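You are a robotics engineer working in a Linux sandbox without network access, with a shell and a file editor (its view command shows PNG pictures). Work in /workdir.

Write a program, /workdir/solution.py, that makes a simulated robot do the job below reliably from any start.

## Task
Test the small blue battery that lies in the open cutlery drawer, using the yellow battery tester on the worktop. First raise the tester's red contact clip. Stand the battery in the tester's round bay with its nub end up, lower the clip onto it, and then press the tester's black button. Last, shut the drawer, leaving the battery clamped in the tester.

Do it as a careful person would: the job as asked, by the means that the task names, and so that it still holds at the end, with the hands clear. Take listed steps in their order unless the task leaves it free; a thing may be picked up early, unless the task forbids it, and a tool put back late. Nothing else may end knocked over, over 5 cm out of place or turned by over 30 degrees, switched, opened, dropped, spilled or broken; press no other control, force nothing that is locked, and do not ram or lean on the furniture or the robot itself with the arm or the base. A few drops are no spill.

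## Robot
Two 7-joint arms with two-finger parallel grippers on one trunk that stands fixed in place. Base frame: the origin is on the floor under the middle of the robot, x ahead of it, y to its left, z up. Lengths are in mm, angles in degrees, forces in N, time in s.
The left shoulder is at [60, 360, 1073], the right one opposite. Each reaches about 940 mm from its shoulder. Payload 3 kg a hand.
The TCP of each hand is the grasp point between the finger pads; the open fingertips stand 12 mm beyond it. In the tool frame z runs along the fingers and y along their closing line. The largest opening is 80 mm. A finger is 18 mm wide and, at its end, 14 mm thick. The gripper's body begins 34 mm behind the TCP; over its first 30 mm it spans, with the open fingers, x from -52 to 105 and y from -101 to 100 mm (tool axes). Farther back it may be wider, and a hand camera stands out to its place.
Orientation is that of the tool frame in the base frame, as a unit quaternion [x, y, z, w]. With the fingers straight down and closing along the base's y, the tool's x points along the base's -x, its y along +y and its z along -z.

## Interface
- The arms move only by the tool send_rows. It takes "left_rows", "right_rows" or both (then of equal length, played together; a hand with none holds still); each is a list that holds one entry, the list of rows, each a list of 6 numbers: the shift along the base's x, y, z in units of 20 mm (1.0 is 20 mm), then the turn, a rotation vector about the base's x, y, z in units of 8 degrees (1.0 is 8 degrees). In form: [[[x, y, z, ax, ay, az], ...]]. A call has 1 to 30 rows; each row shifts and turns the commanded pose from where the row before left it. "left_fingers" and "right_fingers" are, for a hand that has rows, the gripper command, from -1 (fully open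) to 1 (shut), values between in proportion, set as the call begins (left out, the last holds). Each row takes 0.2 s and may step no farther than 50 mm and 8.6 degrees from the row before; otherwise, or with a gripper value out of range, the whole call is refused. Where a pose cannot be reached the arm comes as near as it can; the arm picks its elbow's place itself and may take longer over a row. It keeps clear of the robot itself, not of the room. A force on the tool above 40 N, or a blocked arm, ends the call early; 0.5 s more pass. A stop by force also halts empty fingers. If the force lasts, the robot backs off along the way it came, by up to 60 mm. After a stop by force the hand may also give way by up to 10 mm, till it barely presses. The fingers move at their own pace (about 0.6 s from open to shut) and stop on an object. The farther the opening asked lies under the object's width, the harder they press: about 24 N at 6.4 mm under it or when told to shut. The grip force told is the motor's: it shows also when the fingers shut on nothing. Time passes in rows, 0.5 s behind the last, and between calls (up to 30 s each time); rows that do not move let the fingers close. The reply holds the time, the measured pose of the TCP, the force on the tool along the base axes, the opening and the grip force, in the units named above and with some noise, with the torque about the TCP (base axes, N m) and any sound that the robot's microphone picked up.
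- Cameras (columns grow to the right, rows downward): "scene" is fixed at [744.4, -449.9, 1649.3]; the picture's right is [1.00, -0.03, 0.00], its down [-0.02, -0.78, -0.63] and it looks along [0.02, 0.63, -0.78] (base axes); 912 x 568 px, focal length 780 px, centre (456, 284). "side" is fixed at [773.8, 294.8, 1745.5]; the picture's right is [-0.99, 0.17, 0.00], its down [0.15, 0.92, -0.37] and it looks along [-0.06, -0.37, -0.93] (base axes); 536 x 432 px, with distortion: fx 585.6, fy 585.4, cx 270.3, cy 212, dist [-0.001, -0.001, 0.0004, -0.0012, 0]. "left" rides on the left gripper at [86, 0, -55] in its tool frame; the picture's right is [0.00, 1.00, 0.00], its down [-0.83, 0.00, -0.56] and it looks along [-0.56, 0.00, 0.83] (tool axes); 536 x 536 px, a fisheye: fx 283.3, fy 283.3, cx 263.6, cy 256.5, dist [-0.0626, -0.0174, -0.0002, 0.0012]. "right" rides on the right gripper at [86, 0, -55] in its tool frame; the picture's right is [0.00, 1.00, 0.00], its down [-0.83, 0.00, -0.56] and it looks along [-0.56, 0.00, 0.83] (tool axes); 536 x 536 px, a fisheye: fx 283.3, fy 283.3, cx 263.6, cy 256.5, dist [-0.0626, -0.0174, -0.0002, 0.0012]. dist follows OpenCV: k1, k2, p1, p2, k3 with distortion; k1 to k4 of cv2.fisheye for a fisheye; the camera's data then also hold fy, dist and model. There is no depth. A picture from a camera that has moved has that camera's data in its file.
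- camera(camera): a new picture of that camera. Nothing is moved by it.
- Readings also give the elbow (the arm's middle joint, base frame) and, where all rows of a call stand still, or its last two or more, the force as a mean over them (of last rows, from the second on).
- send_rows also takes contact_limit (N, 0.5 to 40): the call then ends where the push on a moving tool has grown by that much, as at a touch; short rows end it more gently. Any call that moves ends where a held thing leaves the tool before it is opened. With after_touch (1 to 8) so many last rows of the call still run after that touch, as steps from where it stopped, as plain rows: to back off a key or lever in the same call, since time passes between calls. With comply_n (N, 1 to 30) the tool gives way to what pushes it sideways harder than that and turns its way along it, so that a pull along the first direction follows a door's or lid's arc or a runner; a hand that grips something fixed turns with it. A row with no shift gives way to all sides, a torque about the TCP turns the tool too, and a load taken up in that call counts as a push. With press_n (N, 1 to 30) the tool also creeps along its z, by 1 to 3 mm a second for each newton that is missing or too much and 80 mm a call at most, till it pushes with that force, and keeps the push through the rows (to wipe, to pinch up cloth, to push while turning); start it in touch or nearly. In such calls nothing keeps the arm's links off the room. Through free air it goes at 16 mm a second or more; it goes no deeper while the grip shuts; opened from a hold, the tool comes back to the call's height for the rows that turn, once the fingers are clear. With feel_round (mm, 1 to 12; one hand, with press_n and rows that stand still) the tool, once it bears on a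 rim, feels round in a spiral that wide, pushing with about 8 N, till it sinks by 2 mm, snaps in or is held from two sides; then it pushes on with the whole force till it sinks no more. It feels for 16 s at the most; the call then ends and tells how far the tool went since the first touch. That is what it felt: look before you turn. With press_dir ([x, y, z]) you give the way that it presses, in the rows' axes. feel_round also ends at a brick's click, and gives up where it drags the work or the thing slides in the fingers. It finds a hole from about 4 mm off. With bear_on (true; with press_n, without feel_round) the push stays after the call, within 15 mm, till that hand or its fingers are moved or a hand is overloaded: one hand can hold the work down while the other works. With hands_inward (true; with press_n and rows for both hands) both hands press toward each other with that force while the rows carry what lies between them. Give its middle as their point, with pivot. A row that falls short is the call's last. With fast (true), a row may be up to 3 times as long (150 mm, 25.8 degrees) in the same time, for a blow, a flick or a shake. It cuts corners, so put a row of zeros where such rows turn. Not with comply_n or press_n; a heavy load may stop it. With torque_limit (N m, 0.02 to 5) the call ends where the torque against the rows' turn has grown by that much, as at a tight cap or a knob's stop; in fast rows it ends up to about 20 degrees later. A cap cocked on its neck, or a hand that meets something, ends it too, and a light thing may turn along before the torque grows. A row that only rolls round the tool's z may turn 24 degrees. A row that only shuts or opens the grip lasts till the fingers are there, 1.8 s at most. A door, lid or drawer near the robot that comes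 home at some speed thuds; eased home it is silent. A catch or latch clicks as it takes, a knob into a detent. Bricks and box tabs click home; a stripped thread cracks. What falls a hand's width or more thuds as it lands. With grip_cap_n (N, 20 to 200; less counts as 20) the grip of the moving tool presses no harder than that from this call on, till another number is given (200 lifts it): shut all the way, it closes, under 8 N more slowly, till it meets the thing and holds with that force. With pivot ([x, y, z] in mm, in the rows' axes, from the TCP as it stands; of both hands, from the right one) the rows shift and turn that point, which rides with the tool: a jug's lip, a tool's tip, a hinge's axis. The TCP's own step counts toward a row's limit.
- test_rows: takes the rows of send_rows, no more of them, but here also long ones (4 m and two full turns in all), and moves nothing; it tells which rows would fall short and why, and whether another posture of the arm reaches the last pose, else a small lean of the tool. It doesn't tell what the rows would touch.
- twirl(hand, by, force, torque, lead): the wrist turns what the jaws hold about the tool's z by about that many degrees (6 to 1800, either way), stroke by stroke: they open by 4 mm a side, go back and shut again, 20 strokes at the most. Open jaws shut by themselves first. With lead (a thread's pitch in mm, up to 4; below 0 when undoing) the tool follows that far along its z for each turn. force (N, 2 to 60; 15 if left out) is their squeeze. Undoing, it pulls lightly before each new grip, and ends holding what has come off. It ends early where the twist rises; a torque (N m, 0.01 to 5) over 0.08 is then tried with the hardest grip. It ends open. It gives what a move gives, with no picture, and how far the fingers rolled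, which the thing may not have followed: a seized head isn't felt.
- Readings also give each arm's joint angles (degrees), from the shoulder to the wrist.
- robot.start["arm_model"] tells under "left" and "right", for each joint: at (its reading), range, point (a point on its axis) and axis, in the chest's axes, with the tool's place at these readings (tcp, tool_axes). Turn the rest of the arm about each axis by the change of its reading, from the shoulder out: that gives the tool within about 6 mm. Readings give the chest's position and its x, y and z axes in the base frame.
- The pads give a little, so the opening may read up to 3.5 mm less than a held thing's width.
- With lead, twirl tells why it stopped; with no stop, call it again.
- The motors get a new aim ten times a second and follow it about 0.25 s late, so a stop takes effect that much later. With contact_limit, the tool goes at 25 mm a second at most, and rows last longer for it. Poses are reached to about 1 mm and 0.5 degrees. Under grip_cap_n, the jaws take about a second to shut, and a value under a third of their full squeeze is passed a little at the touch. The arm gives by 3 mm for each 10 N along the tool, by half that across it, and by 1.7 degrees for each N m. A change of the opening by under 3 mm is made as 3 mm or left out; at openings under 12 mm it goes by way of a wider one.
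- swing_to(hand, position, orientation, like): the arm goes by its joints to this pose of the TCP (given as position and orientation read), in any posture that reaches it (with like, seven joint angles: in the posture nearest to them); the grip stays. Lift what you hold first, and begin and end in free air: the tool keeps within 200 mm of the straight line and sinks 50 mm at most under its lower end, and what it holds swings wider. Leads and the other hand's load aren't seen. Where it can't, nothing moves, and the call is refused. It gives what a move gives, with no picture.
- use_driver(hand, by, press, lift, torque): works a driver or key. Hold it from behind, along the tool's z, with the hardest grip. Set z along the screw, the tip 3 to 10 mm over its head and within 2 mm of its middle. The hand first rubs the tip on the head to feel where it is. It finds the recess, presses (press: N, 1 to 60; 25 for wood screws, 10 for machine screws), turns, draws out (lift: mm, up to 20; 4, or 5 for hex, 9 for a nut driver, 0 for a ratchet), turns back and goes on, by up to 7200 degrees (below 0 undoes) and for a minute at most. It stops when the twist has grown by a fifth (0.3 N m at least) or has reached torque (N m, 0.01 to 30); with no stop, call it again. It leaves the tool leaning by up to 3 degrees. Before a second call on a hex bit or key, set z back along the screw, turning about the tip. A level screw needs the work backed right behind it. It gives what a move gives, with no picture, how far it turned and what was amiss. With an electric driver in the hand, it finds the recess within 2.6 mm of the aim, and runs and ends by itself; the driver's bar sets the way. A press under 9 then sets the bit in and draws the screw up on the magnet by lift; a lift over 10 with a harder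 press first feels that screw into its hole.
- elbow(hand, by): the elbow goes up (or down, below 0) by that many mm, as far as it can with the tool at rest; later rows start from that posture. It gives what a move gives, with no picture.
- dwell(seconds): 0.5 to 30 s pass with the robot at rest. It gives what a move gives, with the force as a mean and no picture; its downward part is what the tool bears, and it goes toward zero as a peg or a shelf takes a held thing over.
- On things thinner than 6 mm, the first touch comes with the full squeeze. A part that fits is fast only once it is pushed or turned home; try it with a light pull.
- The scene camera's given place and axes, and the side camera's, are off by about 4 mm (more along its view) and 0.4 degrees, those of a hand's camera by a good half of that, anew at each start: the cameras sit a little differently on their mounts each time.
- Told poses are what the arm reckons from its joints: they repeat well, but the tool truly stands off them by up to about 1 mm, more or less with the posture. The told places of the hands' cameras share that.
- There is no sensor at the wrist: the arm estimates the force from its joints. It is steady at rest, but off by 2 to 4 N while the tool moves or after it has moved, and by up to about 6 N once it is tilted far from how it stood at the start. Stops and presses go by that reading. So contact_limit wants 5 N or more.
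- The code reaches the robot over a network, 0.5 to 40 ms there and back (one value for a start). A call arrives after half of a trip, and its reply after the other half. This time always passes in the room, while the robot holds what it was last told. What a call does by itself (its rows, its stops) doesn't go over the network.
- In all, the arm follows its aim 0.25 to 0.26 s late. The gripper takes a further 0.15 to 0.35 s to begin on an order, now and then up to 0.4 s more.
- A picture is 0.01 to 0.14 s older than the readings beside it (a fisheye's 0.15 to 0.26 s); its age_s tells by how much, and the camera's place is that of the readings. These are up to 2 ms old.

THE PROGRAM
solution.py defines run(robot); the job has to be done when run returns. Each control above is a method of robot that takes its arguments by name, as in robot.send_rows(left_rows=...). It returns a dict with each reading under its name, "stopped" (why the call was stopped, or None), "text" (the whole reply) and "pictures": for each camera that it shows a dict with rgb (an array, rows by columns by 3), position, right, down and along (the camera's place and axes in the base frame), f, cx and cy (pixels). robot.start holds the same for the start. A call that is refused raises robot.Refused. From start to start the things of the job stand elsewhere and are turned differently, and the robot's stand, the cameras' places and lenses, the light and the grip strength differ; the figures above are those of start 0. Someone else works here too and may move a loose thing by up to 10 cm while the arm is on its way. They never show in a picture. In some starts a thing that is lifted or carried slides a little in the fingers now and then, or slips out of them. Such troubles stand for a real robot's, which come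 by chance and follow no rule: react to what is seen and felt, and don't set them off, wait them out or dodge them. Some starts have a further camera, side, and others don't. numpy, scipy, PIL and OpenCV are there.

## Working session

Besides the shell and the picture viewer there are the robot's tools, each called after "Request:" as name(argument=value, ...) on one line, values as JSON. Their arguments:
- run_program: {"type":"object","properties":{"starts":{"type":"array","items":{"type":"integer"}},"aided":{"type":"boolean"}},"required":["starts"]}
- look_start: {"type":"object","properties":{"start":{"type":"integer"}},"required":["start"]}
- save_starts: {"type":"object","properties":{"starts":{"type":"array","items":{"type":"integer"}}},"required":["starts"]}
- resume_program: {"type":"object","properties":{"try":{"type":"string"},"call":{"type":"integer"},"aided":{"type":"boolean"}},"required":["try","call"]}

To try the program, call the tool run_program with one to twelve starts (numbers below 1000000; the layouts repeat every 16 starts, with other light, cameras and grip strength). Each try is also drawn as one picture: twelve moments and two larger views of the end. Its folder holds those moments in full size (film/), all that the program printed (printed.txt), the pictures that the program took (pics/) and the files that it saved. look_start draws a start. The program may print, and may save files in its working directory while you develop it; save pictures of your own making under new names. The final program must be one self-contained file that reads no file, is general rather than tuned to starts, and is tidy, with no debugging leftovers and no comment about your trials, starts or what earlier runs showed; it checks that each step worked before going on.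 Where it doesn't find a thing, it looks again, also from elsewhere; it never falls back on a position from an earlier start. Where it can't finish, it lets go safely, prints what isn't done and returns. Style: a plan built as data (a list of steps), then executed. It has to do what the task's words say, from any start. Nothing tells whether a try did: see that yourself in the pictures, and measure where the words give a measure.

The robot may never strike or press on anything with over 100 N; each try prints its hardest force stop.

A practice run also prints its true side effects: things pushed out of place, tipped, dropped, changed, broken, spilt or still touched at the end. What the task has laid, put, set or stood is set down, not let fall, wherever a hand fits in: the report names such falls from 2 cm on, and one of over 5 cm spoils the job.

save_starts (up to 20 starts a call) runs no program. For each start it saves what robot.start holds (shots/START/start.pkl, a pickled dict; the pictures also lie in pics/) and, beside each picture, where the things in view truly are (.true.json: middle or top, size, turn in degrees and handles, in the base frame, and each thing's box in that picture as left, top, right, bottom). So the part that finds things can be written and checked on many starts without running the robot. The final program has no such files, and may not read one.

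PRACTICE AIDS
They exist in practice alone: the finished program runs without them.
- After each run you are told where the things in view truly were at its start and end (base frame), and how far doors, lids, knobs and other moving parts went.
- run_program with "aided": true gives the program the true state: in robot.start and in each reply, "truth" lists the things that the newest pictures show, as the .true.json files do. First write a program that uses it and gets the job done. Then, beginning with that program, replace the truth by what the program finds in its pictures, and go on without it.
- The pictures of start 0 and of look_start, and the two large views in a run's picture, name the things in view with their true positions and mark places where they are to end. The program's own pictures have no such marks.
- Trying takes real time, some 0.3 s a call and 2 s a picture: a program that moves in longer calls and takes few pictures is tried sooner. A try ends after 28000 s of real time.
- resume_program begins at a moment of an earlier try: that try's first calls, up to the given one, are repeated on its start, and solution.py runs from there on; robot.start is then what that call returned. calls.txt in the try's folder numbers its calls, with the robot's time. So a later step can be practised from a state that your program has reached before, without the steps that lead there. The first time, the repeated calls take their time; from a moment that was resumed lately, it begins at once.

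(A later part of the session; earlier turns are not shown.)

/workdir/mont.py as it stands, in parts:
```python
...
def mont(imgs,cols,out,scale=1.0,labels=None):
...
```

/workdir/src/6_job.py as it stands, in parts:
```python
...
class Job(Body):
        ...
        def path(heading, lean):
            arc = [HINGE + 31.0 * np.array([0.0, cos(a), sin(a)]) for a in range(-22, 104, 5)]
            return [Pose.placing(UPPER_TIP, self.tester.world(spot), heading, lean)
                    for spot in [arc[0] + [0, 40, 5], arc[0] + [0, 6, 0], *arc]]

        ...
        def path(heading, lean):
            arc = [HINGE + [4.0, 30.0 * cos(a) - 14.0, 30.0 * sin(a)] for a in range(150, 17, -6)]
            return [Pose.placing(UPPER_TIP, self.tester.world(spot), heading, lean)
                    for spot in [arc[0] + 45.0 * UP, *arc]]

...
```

Request:
run_program(starts=[1001,2018,3035,4052,5069,6086,7103,8120])

```text
start 1001: the program ran to its end; ended at 150 s after 90 calls; force stops 0; side effects: none; picture: runs/021_start1001/film.png
truly, at the start (base frame, mm): battery tester contact clip middle [753.0, 93.0, 993.0], turned to -0.0 degrees (shut 0.0, open 110.0); alkaline cell middle [500.0, 9.0, 785.0], turned 6.0 degrees; battery tester bay top [755.0, 90.0, 940.0], turned -150.0 degrees; battery tester button middle [735.0, 124.0, 939.0], slid to -0.0 (shut 0.0, open 2.0); galley top drawer middle [628.0, 9.0, 792.0], slid to 300.0 (shut 0.0, open 377.0); microwave power dial middle [851.0, 417.0, 1094.0], turned to 180.0 degrees (shut 0.0, open 180.0); battery tester middle [780.0, 122.0, 948.0], turned -150.0 degrees; battery tester needle middle [806.0, 130.0, 940.0], turned to 0.0 degrees (shut 0.0, open 96.0); microwave timer dial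 middle [851.0, 417.0, 1002.0], turned to 0.0 degrees (shut 0.0, open 300.0); dessert spoon middle [583.0, -161.0, 783.0], turned -89.0 degrees; dessert spoon middle [567.0, -108.0, 783.0], turned -89.0 degrees; fork middle [572.0, 182.0, 780.0], turned -92.0 degrees; fork middle [575.0, 142.0, 780.0], turned -91.0 degrees
truly, at the end (base frame, mm): battery tester contact clip middle [752.0, 93.0, 994.0], turned to 2.1 degrees (shut 0.0, open 110.0); alkaline cell middle [754.0, 90.0, 965.0], turned -57.0 degrees; battery tester bay top [754.0, 90.0, 940.0], turned -150.0 degrees; battery tester button middle [735.0, 123.0, 939.0], slid to -0.0 (shut 0.0, open 2.0); galley top drawer middle [928.0, 9.0, 792.0], slid to -0.0 (shut 0.0, open 377.0); microwave power dial middle [851.0, 417.0, 1094.0], turned to 180.0 degrees (shut 0.0, open 180.0); microwave timer dial middle [851.0, 417.0, 1002.0], turned to 0.0 degrees (shut 0.0, open 300.0); battery tester middle [779.0, 122.0, 948.0], turned -150.0 degrees; battery tester needle middle [805.0, 130.0, 940.0], turned to 0.3 degrees (shut 0.0, open 96.0)
truly, parts that move: battery tester contact clip turns from 0 (shut) to 110 (open) degrees: -0 at the start, -0 to 101.4 on the way, 2.1 at the end; battery tester button slides from 0 (shut) to 2 (open) mm: -0 at the start, -0 to 2 on the way, -0 at the end; galley top drawer slides from 0 (shut) to 377 (open) mm: 300 at the start, -0 to 300 on the way, -0 at the end; microwave power dial turns from 0 (shut) to 180 (open) degrees: 180 at the start, 180 to 180 on the way, 180 at the end; battery tester needle turns from 0 (shut) to 96 (open) degrees: 0 at the start, 0 to 86.7 on the way, 0.3 at the end; microwave timer dial turns from 0 (shut) to 300 (open) degrees: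 0 at the start, 0 to 0 on the way, 0 at the end; galley second drawer slides from 0 (shut) to 377 (open) mm: 0 at the start, 0 to 0 on the way, 0 at the end
Done.

start 2018: the program ran to its end; ended at 160 s after 92 calls; force stops 0; side effects: none; picture: runs/021_start2018/film.png
truly, at the start (base frame, mm): battery tester contact clip middle [703.0, 47.0, 993.0], turned to -0.0 degrees (shut 0.0, open 110.0); alkaline cell middle [562.0, -97.0, 785.0], turned -105.0 degrees; battery tester bay top [705.0, 44.0, 940.0], turned -150.0 degrees; battery tester button middle [685.0, 78.0, 939.0], slid to -0.0 (shut 0.0, open 2.0); galley top drawer middle [578.0, -41.0, 792.0], slid to 300.0 (shut 0.0, open 377.0); microwave power dial middle [801.0, 367.0, 1094.0], turned to 180.0 degrees (shut 0.0, open 180.0); microwave timer dial middle [801.0, 367.0, 1002.0], turned to 0.0 degrees (shut 0.0, open 300.0); microwave door middle [783.0, 583.0, 1044.0], turned to 0.0 degrees (shut 0.0, open 100.0); battery tester needle middle [756.0, 84.0, 940.0], turned to 0.0 degrees (shut 0.0, open 96.0); battery tester middle [730.0, 76.0, 948.0], turned -150.0 degrees; dessert spoon middle [533.0, -211.0, 783.0], turned -89.0 degrees; dessert spoon middle [517.0, -158.0, 783.0], turned -89.0 degrees
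truly, at the end (base frame, mm): battery tester contact clip middle [703.0, 47.0, 994.0], turned to 2.3 degrees (shut 0.0, open 110.0); alkaline cell middle [704.0, 43.0, 965.0], turned -65.0 degrees; battery tester bay top [705.0, 44.0, 940.0], turned -150.0 degrees; battery tester button middle [685.0, 78.0, 939.0], slid to -0.0 (shut 0.0, open 2.0); galley top drawer middle [878.0, -41.0, 792.0], slid to -0.0 (shut 0.0, open 377.0); microwave power dial middle [801.0, 367.0, 1094.0], turned to 180.0 degrees (shut 0.0, open 180.0); microwave timer dial middle [801.0, 367.0, 1002.0], turned to 0.0 degrees (shut 0.0, open 300.0); battery tester needle middle [756.0, 84.0, 940.0], turned to 0.3 degrees (shut 0.0, open 96.0); battery tester middle [730.0, 76.0, 948.0], turned -150.0 degrees; microwave door middle [783.0, 583.0, 1044.0], turned to 0.0 degrees (shut 0.0, open 100.0)
truly, parts that move: battery tester contact clip turns from 0 (shut) to 110 (open) degrees: -0 at the start, -0 to 100.1 on the way, 2.3 at the end; battery tester button slides from 0 (shut) to 2 (open) mm: -0 at the start, -0 to 2 on the way, -0 at the end; galley top drawer slides from 0 (shut) to 377 (open) mm: 300 at the start, -0 to 300 on the way, -0 at the end; microwave power dial turns from 0 (shut) to 180 (open) degrees: 180 at the start, 180 to 180 on the way, 180 at the end; microwave timer dial turns from 0 (shut) to 300 (open) degrees: 0 at the start, 0 to 0 on the way, 0 at the end; microwave door turns from 0 (shut) to 100 (open) degrees: 0 at the start, 0 to 0 on the way, 0 at the end; battery tester needle turns from 0 (shut) to 96 (open) degrees: 0 at the start, 0 to 86.8 on the way, 0.3 at the end; galley second drawer slides from 0 (shut) to 377 (open) mm: 0 at the start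, 0 to 0 on the way, 0 at the end
Done.

start 3035: the program ran to its end; ended at 194 s after 117 calls; force stops 0; side effects: none; picture: runs/021_start3035/film.png
truly, at the start (base frame, mm): battery tester contact clip middle [853.0, 64.0, 993.0], turned to -0.0 degrees (shut 0.0, open 110.0); alkaline cell middle [733.0, 17.0, 785.0], turned 21.0 degrees; battery tester bay top [855.0, 61.0, 940.0], turned -150.0 degrees; battery tester button middle [835.0, 95.0, 939.0], slid to -0.0 (shut 0.0, open 2.0); galley top drawer middle [728.0, -41.0, 792.0], slid to 300.0 (shut 0.0, open 377.0)
truly, at the end (base frame, mm): battery tester contact clip middle [853.0, 64.0, 994.0], turned to 2.2 degrees (shut 0.0, open 110.0); alkaline cell middle [854.0, 61.0, 965.0], turned -71.0 degrees; battery tester bay top [855.0, 61.0, 940.0], turned -150.0 degrees; battery tester button middle [835.0, 95.0, 939.0], slid to -0.0 (shut 0.0, open 2.0); galley top drawer middle [1028.0, -41.0, 792.0], slid to -0.0 (shut 0.0, open 377.0); microwave power dial middle [951.0, 367.0, 1094.0], turned to 180.0 degrees (shut 0.0, open 180.0); microwave timer dial middle [951.0, 367.0, 1002.0], turned to 0.0 degrees (shut 0.0, open 300.0); mini oven door middle [339.0, -712.0, 1071.0], turned to -0.0 degrees (shut 0.0, open 88.0)
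truly, parts that move: battery tester contact clip turns from 0 (shut) to 110 (open) degrees: -0 at the start, -0 to 100.6 on the way, 2.2 at the end; battery tester button slides from 0 (shut) to 2 (open) mm: -0 at the start, -0 to 2 on the way, -0 at the end; galley top drawer slides from 0 (shut) to 377 (open) mm: 300 at the start, -0 to 300 on the way, -0 at the end; mini oven door turns from 0 (shut) to 88 (open) degrees: -0 at the start, -0 to -0 on the way, -0 at the end; battery tester needle turns from 0 (shut) to 96 (open) degrees: 0 at the start, 0 to 86.8 on the way, 0.3 at the end; microwave timer dial turns from 0 (shut) to 300 (open) degrees: 0 at the start, 0 to 0 on the way, 0 at the end; microwave power dial turns from 0 (shut) to 180 (open) degrees: 180 at the start, 180 to 180 on the way, 180 at the end; galley second drawer slides from 0 (shut) to 377 (open) mm: 0 at the start, 0 to 0 on the way, 0 at the end
Done.

start 4052: the program ran to its end; ended at 206 s after 110 calls; force stops 0; side effects: none; picture: runs/021_start4052/film.png
truly, at the start (base frame, mm): battery tester contact clip middle [803.0, 43.0, 993.0], turned to -0.0 degrees (shut 0.0, open 110.0); alkaline cell middle [557.0, -97.0, 785.0], turned -106.0 degrees; battery tester bay top [805.0, 40.0, 940.0], turned -150.0 degrees; battery tester button middle [785.0, 74.0, 939.0], slid to -0.0 (shut 0.0, open 2.0); galley top drawer middle [678.0, -41.0, 792.0], slid to 300.0 (shut 0.0, open 377.0); microwave power dial middle [901.0, 367.0, 1094.0], turned to 180.0 degrees (shut 0.0, open 180.0); microwave timer dial middle [901.0, 367.0, 1002.0], turned to 0.0 degrees (shut 0.0, open 300.0); battery tester middle [830.0, 72.0, 948.0], turned -150.0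 degrees; battery tester needle middle [856.0, 80.0, 940.0], turned to 0.0 degrees (shut 0.0, open 96.0); dessert spoon middle [633.0, -211.0, 783.0], turned -89.0 degrees; fork middle [622.0, 132.0, 780.0], turned -92.0 degrees; dessert spoon middle [617.0, -157.0, 783.0], turned -89.0 degrees; fork middle [625.0, 92.0, 780.0], turned -91.0 degrees; microwave door middle [883.0, 583.0, 1044.0], turned to 0.0 degrees (shut 0.0, open 100.0); fork middle [617.0, 51.0, 780.0], turned -91.0 degrees
truly, at the end (base frame, mm): battery tester contact clip middle [803.0, 43.0, 994.0], turned to 2.2 degrees (shut 0.0, open 110.0); alkaline cell middle [805.0, 40.0, 965.0], turned -59.0 degrees; battery tester bay top [805.0, 40.0, 940.0], turned -150.0 degrees; battery tester button middle [785.0, 74.0, 939.0], slid to -0.0 (shut 0.0, open 2.0); galley top drawer middle [978.0, -41.0, 792.0], slid to -0.0 (shut 0.0, open 377.0); microwave power dial middle [901.0, 367.0, 1094.0], turned to 180.0 degrees (shut 0.0, open 180.0); microwave timer dial middle [901.0, 367.0, 1002.0], turned to 0.0 degrees (shut 0.0, open 300.0); battery tester middle [830.0, 72.0, 948.0], turned -150.0 degrees; battery tester needle middle [856.0, 80.0, 940.0], turned to 0.3 degrees (shut 0.0, open 96.0)
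truly, parts that move: battery tester contact clip turns from 0 (shut) to 110 (open) degrees: -0 at the start, -0 to 100.6 on the way, 2.2 at the end; battery tester button slides from 0 (shut) to 2 (open) mm: -0 at the start, -0 to 2 on the way, -0 at the end; galley top drawer slides from 0 (shut) to 377 (open) mm: 300 at the start, -0 to 300 on the way, -0 at the end; microwave power dial turns from 0 (shut) to 180 (open) degrees: 180 at the start, 180 to 180 on the way, 180 at the end; microwave timer dial turns from 0 (shut) to 300 (open) degrees: 0 at the start, 0 to 0 on the way, 0 at the end; battery tester needle turns from 0 (shut) to 96 (open) degrees: 0 at the start, 0 to 86.8 on the way, 0.3 at the end; microwave door turns from 0 (shut) to 100 (open) degrees: 0 at the start, 0 to 0 on the way, 0 at the end; galley second drawer slides from 0 (shut) to 377 (open) mm: 0 at the start, 0 to 0 on the way, 0 at the end
Done.

start 5069: the program ran to its end; ended at 204 s after 110 calls; force stops 0; side effects: none; picture: runs/021_start5069/film.png
truly, at the start (base frame, mm): battery tester contact clip middle [803.0, -32.0, 993.0], turned to -0.0 degrees (shut 0.0, open 110.0); alkaline cell middle [606.0, -33.0, 785.0], turned -40.0 degrees; battery tester bay top [805.0, -35.0, 940.0], turned -150.0 degrees; battery tester button middle [785.0, -1.0, 939.0], slid to -0.0 (shut 0.0, open 2.0); galley top drawer middle [678.0, 9.0, 792.0], slid to 300.0 (shut 0.0, open 377.0); microwave power dial middle [901.0, 417.0, 1094.0], turned to 180.0 degrees (shut 0.0, open 180.0); microwave timer dial middle [901.0, 417.0, 1002.0], turned to 0.0 degrees (shut 0.0, open 300.0); fork middle [622.0, 182.0, 780.0], turned -92.0 degrees; battery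 tester middle [830.0, -3.0, 948.0], turned -150.0 degrees; battery tester needle middle [856.0, 5.0, 940.0], turned to 0.0 degrees (shut 0.0, open 96.0); fork middle [625.0, 142.0, 780.0], turned -91.0 degrees; dessert spoon middle [633.0, -161.0, 783.0], turned -89.0 degrees; fork middle [617.0, 101.0, 780.0], turned -91.0 degrees; dessert spoon middle [617.0, -107.0, 783.0], turned -89.0 degrees
truly, at the end (base frame, mm): battery tester contact clip middle [802.0, -32.0, 994.0], turned to 2.3 degrees (shut 0.0, open 110.0); alkaline cell middle [804.0, -36.0, 965.0], turned -63.0 degrees; battery tester bay top [804.0, -35.0, 940.0], turned -150.0 degrees; battery tester button middle [784.0, -1.0, 939.0], slid to -0.0 (shut 0.0, open 2.0); galley top drawer middle [978.0, 9.0, 792.0], slid to -0.0 (shut 0.0, open 377.0); microwave power dial middle [901.0, 417.0, 1094.0], turned to 180.0 degrees (shut 0.0, open 180.0); microwave timer dial middle [901.0, 417.0, 1002.0], turned to 0.0 degrees (shut 0.0, open 300.0); mini oven door middle [289.0, -662.0, 1071.0], turned to -0.0 degrees (shut 0.0, open 88.0)
truly, parts that move: battery tester contact clip turns from 0 (shut) to 110 (open) degrees: -0 at the start, -0 to 100.8 on the way, 2.3 at the end; battery tester button slides from 0 (shut) to 2 (open) mm: -0 at the start, -0 to 2 on the way, -0 at the end; galley top drawer slides from 0 (shut) to 377 (open) mm: 300 at the start, -0 to 300 on the way, -0 at the end; microwave power dial turns from 0 (shut) to 180 (open) degrees: 180 at the start, 180 to 180 on the way, 180 at the end; microwave timer dial turns from 0 (shut) to 300 (open) degrees: 0 at the start, 0 to 0 on the way, 0 at the end; battery tester needle turns from 0 (shut) to 96 (open) degrees: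 0 at the start, 0 to 86.8 on the way, 0.3 at the end; mini oven door turns from 0 (shut) to 88 (open) degrees: -0 at the start, -0 to -0 on the way, -0 at the end; galley second drawer slides from 0 (shut) to 377 (open) mm: 0 at the start, 0 to 0 on the way, 0 at the end
Done.

start 6086: the program ran to its end; ended at 189 s after 107 calls; force stops 0; side effects: none; picture: runs/021_start6086/film.png
truly, at the start (base frame, mm): battery tester contact clip middle [803.0, -17.0, 993.0], turned to -0.0 degrees (shut 0.0, open 110.0); alkaline cell middle [683.0, 7.0, 785.0], turned -45.0 degrees; battery tester bay top [805.0, -20.0, 940.0], turned -150.0 degrees; battery tester button middle [785.0, 14.0, 939.0], slid to -0.0 (shut 0.0, open 2.0); galley top drawer middle [678.0, -41.0, 792.0], slid to 300.0 (shut 0.0, open 377.0); microwave power dial middle [901.0, 367.0, 1094.0], turned to 180.0 degrees (shut 0.0, open 180.0); dessert spoon middle [633.0, -211.0, 783.0], turned -89.0 degrees; dessert spoon middle [617.0, -158.0, 783.0], turned -89.0 degrees; microwave timer dial middle [901.0, 367.0, 1002.0], turned to 0.0 degrees (shut 0.0, open 300.0); battery tester middle [830.0, 12.0, 948.0], turned -150.0 degrees; battery tester needle middle [856.0, 20.0, 940.0], turned to 0.0 degrees (shut 0.0, open 96.0)
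truly, at the end (base frame, mm): battery tester contact clip middle [803.0, -17.0, 994.0], turned to 2.3 degrees (shut 0.0, open 110.0); alkaline cell middle [805.0, -21.0, 965.0], turned -60.0 degrees; battery tester bay top [805.0, -20.0, 940.0], turned -150.0 degrees; battery tester button middle [785.0, 13.0, 939.0], slid to -0.0 (shut 0.0, open 2.0); galley top drawer middle [978.0, -41.0, 792.0], slid to -0.0 (shut 0.0, open 377.0); microwave power dial middle [901.0, 367.0, 1094.0], turned to 180.0 degrees (shut 0.0, open 180.0); microwave timer dial middle [901.0, 367.0, 1002.0], turned to 0.0 degrees (shut 0.0, open 300.0)
truly, parts that move: battery tester contact clip turns from 0 (shut) to 110 (open) degrees: -0 at the start, -0 to 101.6 on the way, 2.3 at the end; battery tester button slides from 0 (shut) to 2 (open) mm: -0 at the start, -0 to 2 on the way, -0 at the end; galley top drawer slides from 0 (shut) to 377 (open) mm: 300 at the start, -0 to 300 on the way, -0 at the end; microwave power dial turns from 0 (shut) to 180 (open) degrees: 180 at the start, 180 to 180 on the way, 180 at the end; microwave timer dial turns from 0 (shut) to 300 (open) degrees: 0 at the start, 0 to 0 on the way, 0 at the end; battery tester needle turns from 0 (shut) to 96 (open) degrees: 0 at the start, 0 to 86.8 on the way, 0.3 at the end; galley second drawer slides from 0 (shut) to 377 (open) mm: 0 at the start, 0 to 0 on the way, 0 at the end; galley third drawer slides from 0 (shut) to 377 (open) mm: 0 at the start, 0 to 0 on the way, 0 at the end
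Done.

start 7103: the program ran to its end; ended at 168 s after 101 calls; force stops 0; side effects: none; picture: runs/021_start7103/film.png
truly, at the start (base frame, mm): battery tester contact clip middle [703.0, 17.0, 993.0], turned to -0.0 degrees (shut 0.0, open 110.0); alkaline cell middle [632.0, 78.0, 785.0], turned 179.0 degrees; battery tester bay top [705.0, 14.0, 940.0], turned -150.0 degrees; battery tester button middle [685.0, 48.0, 939.0], slid to -0.0 (shut 0.0, open 2.0); galley top drawer middle [578.0, 59.0, 792.0], slid to 300.0 (shut 0.0, open 377.0); microwave power dial middle [801.0, 467.0, 1094.0], turned to 180.0 degrees (shut 0.0, open 180.0)
truly, at the end (base frame, mm): battery tester contact clip middle [703.0, 17.0, 994.0], turned to 2.1 degrees (shut 0.0, open 110.0); alkaline cell middle [705.0, 14.0, 965.0], turned -67.0 degrees; battery tester bay top [705.0, 14.0, 940.0], turned -150.0 degrees; battery tester button middle [685.0, 48.0, 939.0], slid to -0.0 (shut 0.0, open 2.0); galley top drawer middle [878.0, 59.0, 792.0], slid to -0.0 (shut 0.0, open 377.0); microwave timer dial middle [801.0, 467.0, 1002.0], turned to 0.0 degrees (shut 0.0, open 300.0); battery tester needle middle [756.0, 54.0, 940.0], turned to 0.3 degrees (shut 0.0, open 96.0); battery tester middle [730.0, 46.0, 948.0], turned -150.0 degrees
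truly, parts that move: battery tester contact clip turns from 0 (shut) to 110 (open) degrees: -0 at the start, -0 to 101.8 on the way, 2.1 at the end; battery tester button slides from 0 (shut) to 2 (open) mm: -0 at the start, -0 to 2 on the way, -0 at the end; galley top drawer slides from 0 (shut) to 377 (open) mm: 300 at the start, -0 to 300 on the way, -0 at the end; microwave power dial turns from 0 (shut) to 180 (open) degrees: 180 at the start, 180 to 180 on the way, 180 at the end; battery tester needle turns from 0 (shut) to 96 (open) degrees: 0 at the start, 0 to 86.8 on the way, 0.3 at the end; microwave timer dial turns from 0 (shut) to 300 (open) degrees: 0 at the start, 0 to 0 on the way, 0 at the end; galley second drawer slides from 0 (shut) to 377 (open) mm: 0 at the start, 0 to 0 on the way, 0 at the end; galley third drawer slides from 0 (shut) to 377 (open) mm: 0 at the start, 0 to 0 on the way, 0 at the end
Done.

start 8120: the program ran to its end; ended at 200 s after 108 calls; force stops 0; side effects: none; picture: runs/021_start8120/film.png
truly, at the start (base frame, mm): battery tester contact clip middle [703.0, 0.0, 993.0], turned to -0.0 degrees (shut 0.0, open 110.0); alkaline cell middle [514.0, 3.0, 785.0], turned 173.0 degrees; battery tester bay top [705.0, -3.0, 940.0], turned -150.0 degrees; battery tester button middle [685.0, 31.0, 939.0], slid to -0.0 (shut 0.0, open 2.0); galley top drawer middle [578.0, 59.0, 792.0], slid to 300.0 (shut 0.0, open 377.0); microwave power dial middle [801.0, 467.0, 1094.0], turned to 180.0 degrees (shut 0.0, open 180.0); battery tester middle [730.0, 29.0, 948.0], turned -150.0 degrees; battery tester needle middle [756.0, 37.0, 940.0], turned to 0.0 degrees (shut 0.0, open 96.0);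 fork middle [522.0, 232.0, 780.0], turned -92.0 degrees; microwave timer dial middle [801.0, 467.0, 1002.0], turned to 0.0 degrees (shut 0.0, open 300.0); fork middle [525.0, 192.0, 780.0], turned -91.0 degrees; fork middle [517.0, 151.0, 780.0], turned -91.0 degrees
truly, at the end (base frame, mm): battery tester contact clip middle [703.0, 0.0, 994.0], turned to 2.3 degrees (shut 0.0, open 110.0); alkaline cell middle [705.0, -4.0, 965.0], turned -67.0 degrees; battery tester bay top [704.0, -3.0, 940.0], turned -150.0 degrees; battery tester button middle [685.0, 31.0, 939.0], slid to -0.0 (shut 0.0, open 2.0); galley top drawer middle [878.0, 59.0, 792.0], slid to -0.0 (shut 0.0, open 377.0); microwave power dial middle [801.0, 467.0, 1094.0], turned to 180.0 degrees (shut 0.0, open 180.0); microwave timer dial middle [801.0, 467.0, 1002.0], turned to 0.0 degrees (shut 0.0, open 300.0); battery tester needle middle [756.0, 37.0, 940.0], turned to 0.3 degrees (shut 0.0, open 96.0); battery tester middle [730.0, 29.0, 948.0], turned -150.0 degrees
truly, parts that move: battery tester contact clip turns from 0 (shut) to 110 (open) degrees: -0 at the start, -0 to 101.8 on the way, 2.3 at the end; battery tester button slides from 0 (shut) to 2 (open) mm: -0 at the start, -0 to 2 on the way, -0 at the end; galley top drawer slides from 0 (shut) to 377 (open) mm: 300 at the start, -0 to 300 on the way, -0 at the end; microwave power dial turns from 0 (shut) to 180 (open) degrees: 180 at the start, 180 to 180 on the way, 180 at the end; battery tester needle turns from 0 (shut) to 96 (open) degrees: 0 at the start, 0 to 86.8 on the way, 0.3 at the end; microwave timer dial turns from 0 (shut) to 300 (open) degrees: 0 at the start, 0 to 0 on the way, 0 at the end; galley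 second drawer slides from 0 (shut) to 377 (open) mm: 0 at the start, 0 to 0 on the way, 0 at the end; galley third drawer slides from 0 (shut) to 377 (open) mm: 0 at the start, 0 to 0 on the way, 0 at the end
Done.
```

```bash
cd /workdir; ls runs/021_start1001 runs/021_start1001/pics | head -60; cat mont.py | head -30
```

```text
runs/021_start1001:
calls.txt
film
film.png
pics
printed.txt
solution.py

runs/021_start1001/pics:
000_left.json
000_left.png
000_right.json
000_right.png
000_scene.json
000_scene.png
000_side.json
000_side.png
001_scene.json
001_scene.png
002_right.json
002_right.png
003_left.json
003_left.png
004_side.json
004_side.png
009_left.json
009_left.png
012_left.json
012_left.png
016_left.json
016_left.png
021_left.json
021_left.png
027_left.json
027_left.png
032_left.json
032_left.png
036_left.json
036_left.png
041_left.json
041_left.png
051_left.json
051_left.png
056_right.json
056_right.png
057_left.json
057_left.png
058_right.json
058_right.png
061_left.json
061_left.png
062_right.json
062_right.png
068_left.json
068_left.png
069_right.json
069_right.png
075_right.json
075_right.png
084_right.json
import sys,cv2,numpy as np
def mont(imgs,cols,out,scale=1.0,labels=None):
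    h=max(i.shape[0] for i in imgs); w=max(i.shape[1] for i in imgs)
    rows=(len(imgs)+cols-1)//cols
    M=np.zeros((rows*h,cols*w,3),np.uint8)
    for k,i in enumerate(imgs):
        i=i.copy()
        if labels: cv2.putText(i,str(labels[k]),(5,22),0,0.7,(0,255,255),2)
        M[k//cols*h:k//cols*h+i.shape[0],k%cols*w:k%cols*w+i.shape[1]]=i
    if scale!=1: M=cv2.resize(M,None,fx=scale,fy=scale,interpolation=cv2.INTER_AREA if scale<1 else cv2.INTER_CUBIC)
    cv2.imwrite(out,M)
if __name__=='__main__':
    out,cols,scale=sys.argv[1],int(sys.argv[2]),float(sys.argv[3])
    fs=sys.argv[4:]
    mont([cv2.imread(f) for f in fs],cols,out,scale,[f.split('/')[-3]+'/'+f.split('/')[-1][:-4] if f.count('/')>1 else f for f in fs])
```

Request:
run_program(starts=[9136,10161,11187,12213,13239,14266,15292,16318])

```text
start 9136: the program ran to its end; ended at 233 s after 126 calls; force stops 0; side effects: none; picture: runs/022_start9136/film.png
truly, at the start (base frame, mm): battery tester contact clip middle [874.0, 1.0, 993.0], turned to -0.0 degrees (shut 0.0, open 110.0); alkaline cell middle [721.0, 96.0, 785.0], turned -78.0 degrees; battery tester bay top [876.0, -2.0, 940.0], turned -150.0 degrees; battery tester button middle [856.0, 32.0, 939.0], slid to -0.0 (shut 0.0, open 2.0); galley top drawer middle [678.0, 9.0, 792.0], slid to 300.0 (shut 0.0, open 377.0); microwave power dial middle [901.0, 417.0, 1094.0], turned to 180.0 degrees (shut 0.0, open 180.0)
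truly, at the end (base frame, mm): battery tester contact clip middle [874.0, 0.0, 994.0], turned to 2.1 degrees (shut 0.0, open 110.0); alkaline cell middle [876.0, -2.0, 965.0], turned -59.0 degrees; battery tester bay top [876.0, -3.0, 940.0], turned -150.0 degrees; battery tester button middle [856.0, 31.0, 939.0], slid to -0.0 (shut 0.0, open 2.0); galley top drawer middle [978.0, 9.0, 792.0], slid to -0.0 (shut 0.0, open 377.0); microwave power dial middle [901.0, 417.0, 1094.0], turned to 180.0 degrees (shut 0.0, open 180.0); microwave timer dial middle [901.0, 417.0, 1002.0], turned to 0.0 degrees (shut 0.0, open 300.0); mini oven door middle [289.0, -662.0, 1071.0], turned to -0.0 degrees (shut 0.0, open 88.0)
truly, parts that move: battery tester contact clip turns from 0 (shut) to 110 (open) degrees: -0 at the start, -0 to 100.6 on the way, 2.1 at the end; battery tester button slides from 0 (shut) to 2 (open) mm: -0 at the start, -0 to 2 on the way, -0 at the end; galley top drawer slides from 0 (shut) to 377 (open) mm: 300 at the start, -0 to 300 on the way, -0 at the end; microwave power dial turns from 0 (shut) to 180 (open) degrees: 180 at the start, 180 to 180 on the way, 180 at the end; mini oven door turns from 0 (shut) to 88 (open) degrees: -0 at the start, -0 to -0 on the way, -0 at the end; microwave timer dial turns from 0 (shut) to 300 (open) degrees: 0 at the start, 0 to 0 on the way, 0 at the end; galley second drawer slides from 0 (shut) to 377 (open) mm: 0 at the start, 0 to 0 on the way, 0 at the end; battery tester needle turns from 0 (shut) to 96 (open) degrees: 0 at the start, 0 to 86.8 on the way, 0.3 at the end
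Could not lay the battery handy: the arm cannot reach the battery that way.
Done.

start 10161: the program ran to its end; ended at 209 s after 112 calls; force stops 0; side effects: none; picture: runs/022_start10161/film.png
truly, at the start (base frame, mm): battery tester contact clip middle [803.0, 2.0, 993.0], turned to -0.0 degrees (shut 0.0, open 110.0); alkaline cell middle [551.0, -45.0, 785.0], turned -106.0 degrees; battery tester bay top [805.0, -1.0, 940.0], turned -150.0 degrees; battery tester button middle [785.0, 33.0, 939.0], slid to -0.0 (shut 0.0, open 2.0); galley top drawer middle [678.0, -41.0, 792.0], slid to 300.0 (shut 0.0, open 377.0); microwave power dial middle [901.0, 367.0, 1094.0], turned to 180.0 degrees (shut 0.0, open 180.0); microwave timer dial middle [901.0, 367.0, 1002.0], turned to 0.0 degrees (shut 0.0, open 300.0); dessert spoon middle [633.0, -211.0, 783.0], turned -89.0 degrees; battery tester middle [830.0, 31.0, 948.0], turned -150.0 degrees; dessert spoon middle [617.0, -158.0, 783.0], turned -89.0 degrees; battery tester needle middle [856.0, 39.0, 940.0], turned to 0.0 degrees (shut 0.0, open 96.0); fork middle [622.0, 132.0, 780.0], turned -92.0 degrees; fork middle [625.0, 92.0, 780.0], turned -91.0 degrees; fork middle [617.0, 51.0, 780.0], turned -91.0 degrees
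truly, at the end (base frame, mm): battery tester contact clip middle [803.0, 2.0, 994.0], turned to 2.2 degrees (shut 0.0, open 110.0); alkaline cell middle [805.0, -2.0, 965.0], turned -51.0 degrees; battery tester bay top [804.0, -1.0, 940.0], turned -150.0 degrees; battery tester button middle [785.0, 32.0, 939.0], slid to -0.0 (shut 0.0, open 2.0); galley top drawer middle [978.0, -41.0, 792.0], slid to -0.0 (shut 0.0, open 377.0); microwave power dial middle [901.0, 367.0, 1094.0], turned to 180.0 degrees (shut 0.0, open 180.0); microwave timer dial middle [901.0, 367.0, 1002.0], turned to 0.0 degrees (shut 0.0, open 300.0)
truly, parts that move: battery tester contact clip turns from 0 (shut) to 110 (open) degrees: -0 at the start, -0 to 102.4 on the way, 2.2 at the end; battery tester button slides from 0 (shut) to 2 (open) mm: -0 at the start, -0 to 2 on the way, -0 at the end; galley top drawer slides from 0 (shut) to 377 (open) mm: 300 at the start, -0 to 300 on the way, -0 at the end; microwave power dial turns from 0 (shut) to 180 (open) degrees: 180 at the start, 180 to 180 on the way, 180 at the end; microwave timer dial turns from 0 (shut) to 300 (open) degrees: 0 at the start, 0 to 0 on the way, 0 at the end; battery tester needle turns from 0 (shut) to 96 (open) degrees: 0 at the start, 0 to 86.8 on the way, 0.3 at the end; galley second drawer slides from 0 (shut) to 377 (open) mm: 0 at the start, 0 to 0 on the way, 0 at the end; galley third drawer slides from 0 (shut) to 377 (open) mm: 0 at the start, 0 to 0 on the way, 0 at the end
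Done.

start 11187: the program ran to its end; ended at 204 s after 113 calls; force stops 0; side effects: none; picture: runs/022_start11187/film.png
truly, at the start (base frame, mm): battery tester contact clip middle [803.0, 29.0, 993.0], turned to -0.0 degrees (shut 0.0, open 110.0); alkaline cell middle [577.0, -66.0, 785.0], turned 159.0 degrees; battery tester bay top [805.0, 26.0, 940.0], turned -150.0 degrees; battery tester button middle [785.0, 60.0, 939.0], slid to -0.0 (shut 0.0, open 2.0); galley top drawer middle [678.0, -41.0, 792.0], slid to 300.0 (shut 0.0, open 377.0); microwave power dial middle [901.0, 367.0, 1094.0], turned to 180.0 degrees (shut 0.0, open 180.0); dessert spoon middle [633.0, -211.0, 783.0], turned -89.0 degrees; microwave timer dial middle [901.0, 367.0, 1002.0], turned to 0.0 degrees (shut 0.0, open 300.0); dessert spoon middle [617.0, -157.0, 783.0], turned -89.0 degrees; battery tester needle middle [856.0, 66.0, 940.0], turned to 0.0 degrees (shut 0.0, open 96.0); battery tester middle [830.0, 58.0, 948.0], turned -150.0 degrees
truly, at the end (base frame, mm): battery tester contact clip middle [803.0, 29.0, 994.0], turned to 2.1 degrees (shut 0.0, open 110.0); alkaline cell middle [805.0, 27.0, 965.0], turned -60.0 degrees; battery tester bay top [805.0, 26.0, 940.0], turned -150.0 degrees; battery tester button middle [785.0, 60.0, 939.0], slid to -0.0 (shut 0.0, open 2.0); galley top drawer middle [978.0, -41.0, 792.0], slid to -0.0 (shut 0.0, open 377.0); microwave power dial middle [901.0, 367.0, 1094.0], turned to 180.0 degrees (shut 0.0, open 180.0); microwave timer dial middle [901.0, 367.0, 1002.0], turned to 0.0 degrees (shut 0.0, open 300.0); battery tester middle [830.0, 58.0, 948.0], turned -150.0 degrees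; battery tester needle middle [856.0, 66.0, 940.0], turned to 0.3 degrees (shut 0.0, open 96.0)
truly, parts that move: battery tester contact clip turns from 0 (shut) to 110 (open) degrees: -0 at the start, -0 to 100.7 on the way, 2.1 at the end; battery tester button slides from 0 (shut) to 2 (open) mm: -0 at the start, -0 to 2 on the way, -0 at the end; galley top drawer slides from 0 (shut) to 377 (open) mm: 300 at the start, -0 to 300 on the way, -0 at the end; microwave power dial turns from 0 (shut) to 180 (open) degrees: 180 at the start, 180 to 180 on the way, 180 at the end; microwave timer dial turns from 0 (shut) to 300 (open) degrees: 0 at the start, 0 to 0 on the way, 0 at the end; battery tester needle turns from 0 (shut) to 96 (open) degrees: 0 at the start, 0 to 86.8 on the way, 0.3 at the end; galley second drawer slides from 0 (shut) to 377 (open) mm: 0 at the start, 0 to 0 on the way, 0 at the end; microwave door turns from 0 (shut) to 100 (open) degrees: 0 at the start, 0 to 0 on the way, 0 at the end
Done.

start 12213: the program ran to its end; ended at 197 s after 116 calls; force stops 0; side effects: none; picture: runs/022_start12213/film.png
truly, at the start (base frame, mm): battery tester contact clip middle [842.0, 1.0, 993.0], turned to -0.0 degrees (shut 0.0, open 110.0); alkaline cell middle [637.0, 22.0, 785.0], turned -9.0 degrees; battery tester bay top [844.0, -2.0, 940.0], turned -150.0 degrees; battery tester button middle [824.0, 32.0, 939.0], slid to -0.0 (shut 0.0, open 2.0); galley top drawer middle [678.0, 9.0, 792.0], slid to 300.0 (shut 0.0, open 377.0); fork middle [622.0, 182.0, 780.0], turned -92.0 degrees; fork middle [625.0, 142.0, 780.0], turned -91.0 degrees; dessert spoon middle [633.0, -161.0, 783.0], turned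 -89.0 degrees; dessert spoon middle [617.0, -108.0, 783.0], turned -89.0 degrees; fork middle [617.0, 101.0, 780.0], turned -91.0 degrees
truly, at the end (base frame, mm): battery tester contact clip middle [842.0, 1.0, 994.0], turned to 2.2 degrees (shut 0.0, open 110.0); alkaline cell middle [844.0, -1.0, 965.0], turned -57.0 degrees; battery tester bay top [843.0, -2.0, 940.0], turned -150.0 degrees; battery tester button middle [824.0, 32.0, 939.0], slid to -0.0 (shut 0.0, open 2.0); galley top drawer middle [978.0, 9.0, 792.0], slid to -0.0 (shut 0.0, open 377.0); microwave power dial middle [901.0, 417.0, 1094.0], turned to 180.0 degrees (shut 0.0, open 180.0); microwave timer dial middle [901.0, 417.0, 1002.0], turned to 0.0 degrees (shut 0.0, open 300.0); mini oven door middle [289.0, -662.0, 1071.0], turned to -0.0 degrees (shut 0.0, open 88.0)
truly, parts that move: battery tester contact clip turns from 0 (shut) to 110 (open) degrees: -0 at the start, -0 to 101.7 on the way, 2.2 at the end; battery tester button slides from 0 (shut) to 2 (open) mm: -0 at the start, -0 to 2 on the way, -0 at the end; galley top drawer slides from 0 (shut) to 377 (open) mm: 300 at the start, -0 to 300 on the way, -0 at the end; mini oven door turns from 0 (shut) to 88 (open) degrees: -0 at the start, -0 to -0 on the way, -0 at the end; battery tester needle turns from 0 (shut) to 96 (open) degrees: 0 at the start, 0 to 86.8 on the way, 0.3 at the end; microwave timer dial turns from 0 (shut) to 300 (open) degrees: 0 at the start, 0 to 0 on the way, 0 at the end; microwave power dial turns from 0 (shut) to 180 (open) degrees: 180 at the start, 180 to 180 on the way, 180 at the end; galley second drawer slides from 0 (shut) to 377 (open) mm: 0 at the start, 0 to 0 on the way,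 0 at the end
Done.

start 13239: the program ran to its end; ended at 224 s after 125 calls; force stops 0; side effects: none; picture: runs/022_start13239/film.png
truly, at the start (base frame, mm): battery tester contact clip middle [803.0, 120.0, 993.0], turned to -0.0 degrees (shut 0.0, open 110.0); alkaline cell middle [687.0, -68.0, 785.0], turned -151.0 degrees; battery tester bay top [805.0, 117.0, 940.0], turned -150.0 degrees; battery tester button middle [785.0, 151.0, 939.0], slid to -0.0 (shut 0.0, open 2.0); galley top drawer middle [678.0, -41.0, 792.0], slid to 300.0 (shut 0.0, open 377.0); microwave power dial middle [901.0, 367.0, 1094.0], turned to 180.0 degrees (shut 0.0, open 180.0); dessert spoon middle [617.0, -158.0, 783.0], turned -89.0 degrees; dessert spoon middle [633.0, -211.0, 783.0], turned -89.0 degrees; microwave timer dial middle [901.0, 367.0, 1002.0], turned to 0.0 degrees (shut 0.0, open 300.0); battery tester middle [830.0, 149.0, 948.0], turned -150.0 degrees
truly, at the end (base frame, mm): battery tester contact clip middle [803.0, 120.0, 994.0], turned to 2.3 degrees (shut 0.0, open 110.0); alkaline cell middle [805.0, 117.0, 965.0], turned -51.0 degrees; battery tester bay top [805.0, 117.0, 940.0], turned -150.0 degrees; battery tester button middle [785.0, 151.0, 939.0], slid to -0.0 (shut 0.0, open 2.0); galley top drawer middle [978.0, -41.0, 792.0], slid to -0.0 (shut 0.0, open 377.0); microwave power dial middle [901.0, 367.0, 1094.0], turned to 180.0 degrees (shut 0.0, open 180.0); microwave timer dial middle [901.0, 367.0, 1002.0], turned to 0.0 degrees (shut 0.0, open 300.0); battery tester middle [830.0, 149.0, 948.0], turned -150.0 degrees; battery tester needle middle [856.0, 157.0, 940.0], turned to 0.3 degrees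 (shut 0.0, open 96.0)
truly, parts that move: battery tester contact clip turns from 0 (shut) to 110 (open) degrees: -0 at the start, -0 to 99.7 on the way, 2.3 at the end; battery tester button slides from 0 (shut) to 2 (open) mm: -0 at the start, -0 to 2 on the way, -0 at the end; galley top drawer slides from 0 (shut) to 377 (open) mm: 300 at the start, -0 to 300 on the way, -0 at the end; microwave power dial turns from 0 (shut) to 180 (open) degrees: 180 at the start, 180 to 180 on the way, 180 at the end; microwave timer dial turns from 0 (shut) to 300 (open) degrees: 0 at the start, 0 to 0 on the way, 0 at the end; battery tester needle turns from 0 (shut) to 96 (open) degrees: 0 at the start, 0 to 86.8 on the way, 0.3 at the end; microwave door turns from 0 (shut) to 100 (open) degrees: 0 at the start, 0 to 0 on the way, 0 at the end; galley second drawer slides from 0 (shut) to 377 (open) mm: 0 at the start, 0 to 0 on the way, 0 at the end
Could not take the battery by its nub end: the arm cannot reach the battery that way.
Done.

start 14266: the program ran to its end; ended at 235 s after 134 calls; force stops 0; side effects: none; picture: runs/022_start14266/film.png
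truly, at the start (base frame, mm): battery tester contact clip middle [853.0, 116.0, 993.0], turned to -0.0 degrees (shut 0.0, open 110.0); alkaline cell middle [792.0, 74.0, 785.0], turned -34.0 degrees; battery tester bay top [855.0, 113.0, 940.0], turned -150.0 degrees; battery tester button middle [835.0, 147.0, 939.0], slid to -0.0 (shut 0.0, open 2.0); galley top drawer middle [728.0, -41.0, 792.0], slid to 300.0 (shut 0.0, open 377.0); dessert spoon middle [667.0, -158.0, 783.0], turned -89.0 degrees; dessert spoon middle [683.0, -211.0, 783.0], turned -89.0 degrees
truly, at the end (base frame, mm): battery tester contact clip middle [853.0, 114.0, 994.0], turned to 2.2 degrees (shut 0.0, open 110.0); alkaline cell middle [856.0, 111.0, 965.0], turned -57.0 degrees; battery tester bay top [855.0, 111.0, 940.0], turned -149.0 degrees; battery tester button middle [835.0, 145.0, 939.0], slid to -0.0 (shut 0.0, open 2.0); galley top drawer middle [1028.0, -41.0, 792.0], slid to -0.0 (shut 0.0, open 377.0); microwave power dial middle [951.0, 367.0, 1094.0], turned to 180.0 degrees (shut 0.0, open 180.0); microwave timer dial middle [951.0, 367.0, 1002.0], turned to 0.0 degrees (shut 0.0, open 300.0); battery tester middle [880.0, 144.0, 948.0], turned -149.0 degrees; battery tester needle middle [906.0, 152.0, 940.0], turned to 0.3 degrees (shut 0.0, open 96.0); mini oven door middle [339.0, -712.0, 1071.0], turned to -0.0 degrees (shut 0.0, open 88.0)
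truly, parts that move: battery tester contact clip turns from 0 (shut) to 110 (open) degrees: -0 at the start, -0 to 97.4 on the way, 2.2 at the end; battery tester button slides from 0 (shut) to 2 (open) mm: -0 at the start, -0 to 2 on the way, -0 at the end; galley top drawer slides from 0 (shut) to 377 (open) mm: 300 at the start, -0 to 377.2 on the way, -0 at the end; mini oven door turns from 0 (shut) to 88 (open) degrees: -0 at the start, -0 to -0 on the way, -0 at the end; battery tester needle turns from 0 (shut) to 96 (open) degrees: 0 at the start, 0 to 86.8 on the way, 0.3 at the end; microwave timer dial turns from 0 (shut) to 300 (open) degrees: 0 at the start, 0 to 0 on the way, 0 at the end; microwave power dial turns from 0 (shut) to 180 (open) degrees: 180 at the start, 180 to 180 on the way, 180 at the end; microwave door turns from 0 (shut) to 100 (open) degrees: 0 at the start, 0 to 0 on the way, 0 at the end
Done.

start 15292: the program ran to its end; ended at 205 s after 111 calls; force stops 0; side effects: none; picture: runs/022_start15292/film.png
truly, at the start (base frame, mm): battery tester contact clip middle [703.0, -13.0, 993.0], turned to -0.0 degrees (shut 0.0, open 110.0); alkaline cell middle [632.0, -38.0, 785.0], turned -117.0 degrees; battery tester bay top [705.0, -16.0, 940.0], turned -150.0 degrees; battery tester button middle [685.0, 18.0, 939.0], slid to -0.0 (shut 0.0, open 2.0); galley top drawer middle [578.0, -41.0, 792.0], slid to 300.0 (shut 0.0, open 377.0); microwave power dial middle [801.0, 367.0, 1094.0], turned to 180.0 degrees (shut 0.0, open 180.0); microwave timer dial middle [801.0, 367.0, 1002.0], turned to 0.0 degrees (shut 0.0, open 300.0); battery tester needle middle [756.0, 24.0, 940.0], turned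 to 0.0 degrees (shut 0.0, open 96.0); battery tester middle [730.0, 16.0, 948.0], turned -150.0 degrees; microwave door middle [783.0, 583.0, 1044.0], turned to 0.0 degrees (shut 0.0, open 100.0)
truly, at the end (base frame, mm): battery tester contact clip middle [703.0, -14.0, 994.0], turned to 2.2 degrees (shut 0.0, open 110.0); alkaline cell middle [704.0, -17.0, 965.0], turned -70.0 degrees; battery tester bay top [705.0, -17.0, 940.0], turned -150.0 degrees; battery tester button middle [685.0, 17.0, 939.0], slid to -0.0 (shut 0.0, open 2.0); galley top drawer middle [878.0, -41.0, 792.0], slid to -0.0 (shut 0.0, open 377.0); microwave timer dial middle [801.0, 367.0, 1002.0], turned to 0.0 degrees (shut 0.0, open 300.0); microwave door middle [783.0, 583.0, 1044.0], turned to 0.0 degrees (shut 0.0, open 100.0); battery tester needle middle [756.0, 24.0, 940.0], turned to 0.3 degrees (shut 0.0, open 96.0); battery tester middle [730.0, 15.0, 948.0], turned -150.0 degrees
truly, parts that move: battery tester contact clip turns from 0 (shut) to 110 (open) degrees: -0 at the start, -0 to 101.3 on the way, 2.2 at the end; battery tester button slides from 0 (shut) to 2 (open) mm: -0 at the start, -0 to 2 on the way, -0 at the end; galley top drawer slides from 0 (shut) to 377 (open) mm: 300 at the start, -0 to 300 on the way, -0 at the end; microwave power dial turns from 0 (shut) to 180 (open) degrees: 180 at the start, 180 to 180 on the way, 180 at the end; microwave timer dial turns from 0 (shut) to 300 (open) degrees: 0 at the start, 0 to 0 on the way, 0 at the end; battery tester needle turns from 0 (shut) to 96 (open) degrees: 0 at the start, 0 to 86.8 on the way, 0.3 at the end; microwave door turns from 0 (shut) to 100 (open) degrees: 0 at the start, 0 to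 0 on the way, 0 at the end; galley second drawer slides from 0 (shut) to 377 (open) mm: 0 at the start, 0 to 0 on the way, 0 at the end
Done.

start 16318: the program ran to its end; ended at 196 s after 113 calls; force stops 0; side effects: none; picture: runs/022_start16318/film.png
truly, at the start (base frame, mm): battery tester contact clip middle [703.0, 11.0, 993.0], turned to -0.0 degrees (shut 0.0, open 110.0); alkaline cell middle [637.0, -1.0, 785.0], turned -5.0 degrees; battery tester bay top [705.0, 8.0, 940.0], turned -150.0 degrees; battery tester button middle [685.0, 42.0, 939.0], slid to -0.0 (shut 0.0, open 2.0); galley top drawer middle [578.0, 59.0, 792.0], slid to 300.0 (shut 0.0, open 377.0); battery tester middle [730.0, 40.0, 948.0], turned -150.0 degrees; battery tester needle middle [756.0, 48.0, 940.0], turned to 0.0 degrees (shut 0.0, open 96.0); microwave power dial middle [801.0, 467.0, 1094.0], turned to 180.0 degrees (shut 0.0, open 180.0); fork middle [525.0, 192.0, 780.0], turned -91.0 degrees; fork middle [522.0, 232.0, 780.0], turned -92.0 degrees; fork middle [517.0, 151.0, 780.0], turned -91.0 degrees
truly, at the end (base frame, mm): battery tester contact clip middle [703.0, 11.0, 994.0], turned to 2.1 degrees (shut 0.0, open 110.0); alkaline cell middle [705.0, 9.0, 965.0], turned -52.0 degrees; battery tester bay top [705.0, 8.0, 940.0], turned -150.0 degrees; battery tester button middle [685.0, 42.0, 939.0], slid to -0.0 (shut 0.0, open 2.0); galley top drawer middle [878.0, 59.0, 792.0], slid to -0.0 (shut 0.0, open 377.0); microwave power dial middle [801.0, 467.0, 1094.0], turned to 180.0 degrees (shut 0.0, open 180.0); microwave timer dial middle [801.0, 467.0, 1002.0], turned to 0.0 degrees (shut 0.0, open 300.0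); battery tester needle middle [756.0, 48.0, 940.0], turned to 0.3 degrees (shut 0.0, open 96.0); battery tester middle [730.0, 40.0, 948.0], turned -150.0 degrees
truly, parts that move: battery tester contact clip turns from 0 (shut) to 110 (open) degrees: -0 at the start, -0 to 102.1 on the way, 2.1 at the end; battery tester button slides from 0 (shut) to 2 (open) mm: -0 at the start, -0 to 2 on the way, -0 at the end; galley top drawer slides from 0 (shut) to 377 (open) mm: 300 at the start, -0 to 300 on the way, -0 at the end; battery tester needle turns from 0 (shut) to 96 (open) degrees: 0 at the start, 0 to 86.8 on the way, 0.3 at the end; microwave power dial turns from 0 (shut) to 180 (open) degrees: 180 at the start, 180 to 180 on the way, 180 at the end; galley second drawer slides from 0 (shut) to 377 (open) mm: 0 at the start, 0 to 0 on the way, 0 at the end; microwave timer dial turns from 0 (shut) to 300 (open) degrees: 0 at the start, 0 to 0 on the way, 0 at the end; galley third drawer slides from 0 (shut) to 377 (open) mm: 0 at the start, 0 to 0 on the way, 0 at the end
Done.
```

```bash
cd /workdir; cat > dev/ends.py <<'EOF'
import sys,glob,re,json,cv2,numpy as np
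sys.path.insert(0,'/workdir')
from mont import mont
ims=[];labs=[]
for r in sys.argv[1:]:
  for d in sorted(glob.glob(f'/workdir/runs/{r}*')):
    ps=sorted(glob.glob(d+'/pics/*_right.png'))
    # the pictures of the right hand: pick the one with the most red and blue near the middle, last two
    good=[]
    for p in ps:
        im=cv2.imread(p); b,g,rr=[c.astype(int) for c in cv2.split(im)]
        blue=((b-rr)/(b+g+rr+30)>0.15)[150:400,150:400]
        if blue.sum()>80: good.append((p,np.argwhere(blue).mean(0)+150))
    p,c=good[-1] if len(good)<2 else good[-1]
    cand=[g for g in good]
    for p,c in cand[-3:-2] if False else cand[-1:]:
        im=cv2.imread(p); y,x=c.astype(int)
        ims.append(cv2.resize(im[max(0,y-70):y+60,max(0,x-65):x+65],(300,300),interpolation=cv2.INTER_CUBIC)); labs.append(d.split('start')[-1]+' '+p[-13:-10])
mont(ims,4,'/workdir/v/a.png',1.0,labs)
EOF
python3 dev/ends.py 021 022; head -50 runs/021_start1001/calls.txt | cut -c1-160 | sed -n '1,6p;40,46p'; grep -il "left the\|slip\|thud" runs/02[12]*/calls.txt runs/02[12]*/printed.txt
```

```text
1 0.1 s camera
2 0.1 s camera
3 0.2 s camera
4 0.2 s camera
5 2.4 s send_rows
6 5.2 s send_rows
40 60.3 s send_rows
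41 61.3 s dwell
42 61.3 s camera
43 64.1 s send_rows
44 67.0 s send_rows
45 68.0 s dwell
46 68.0 s camera
```

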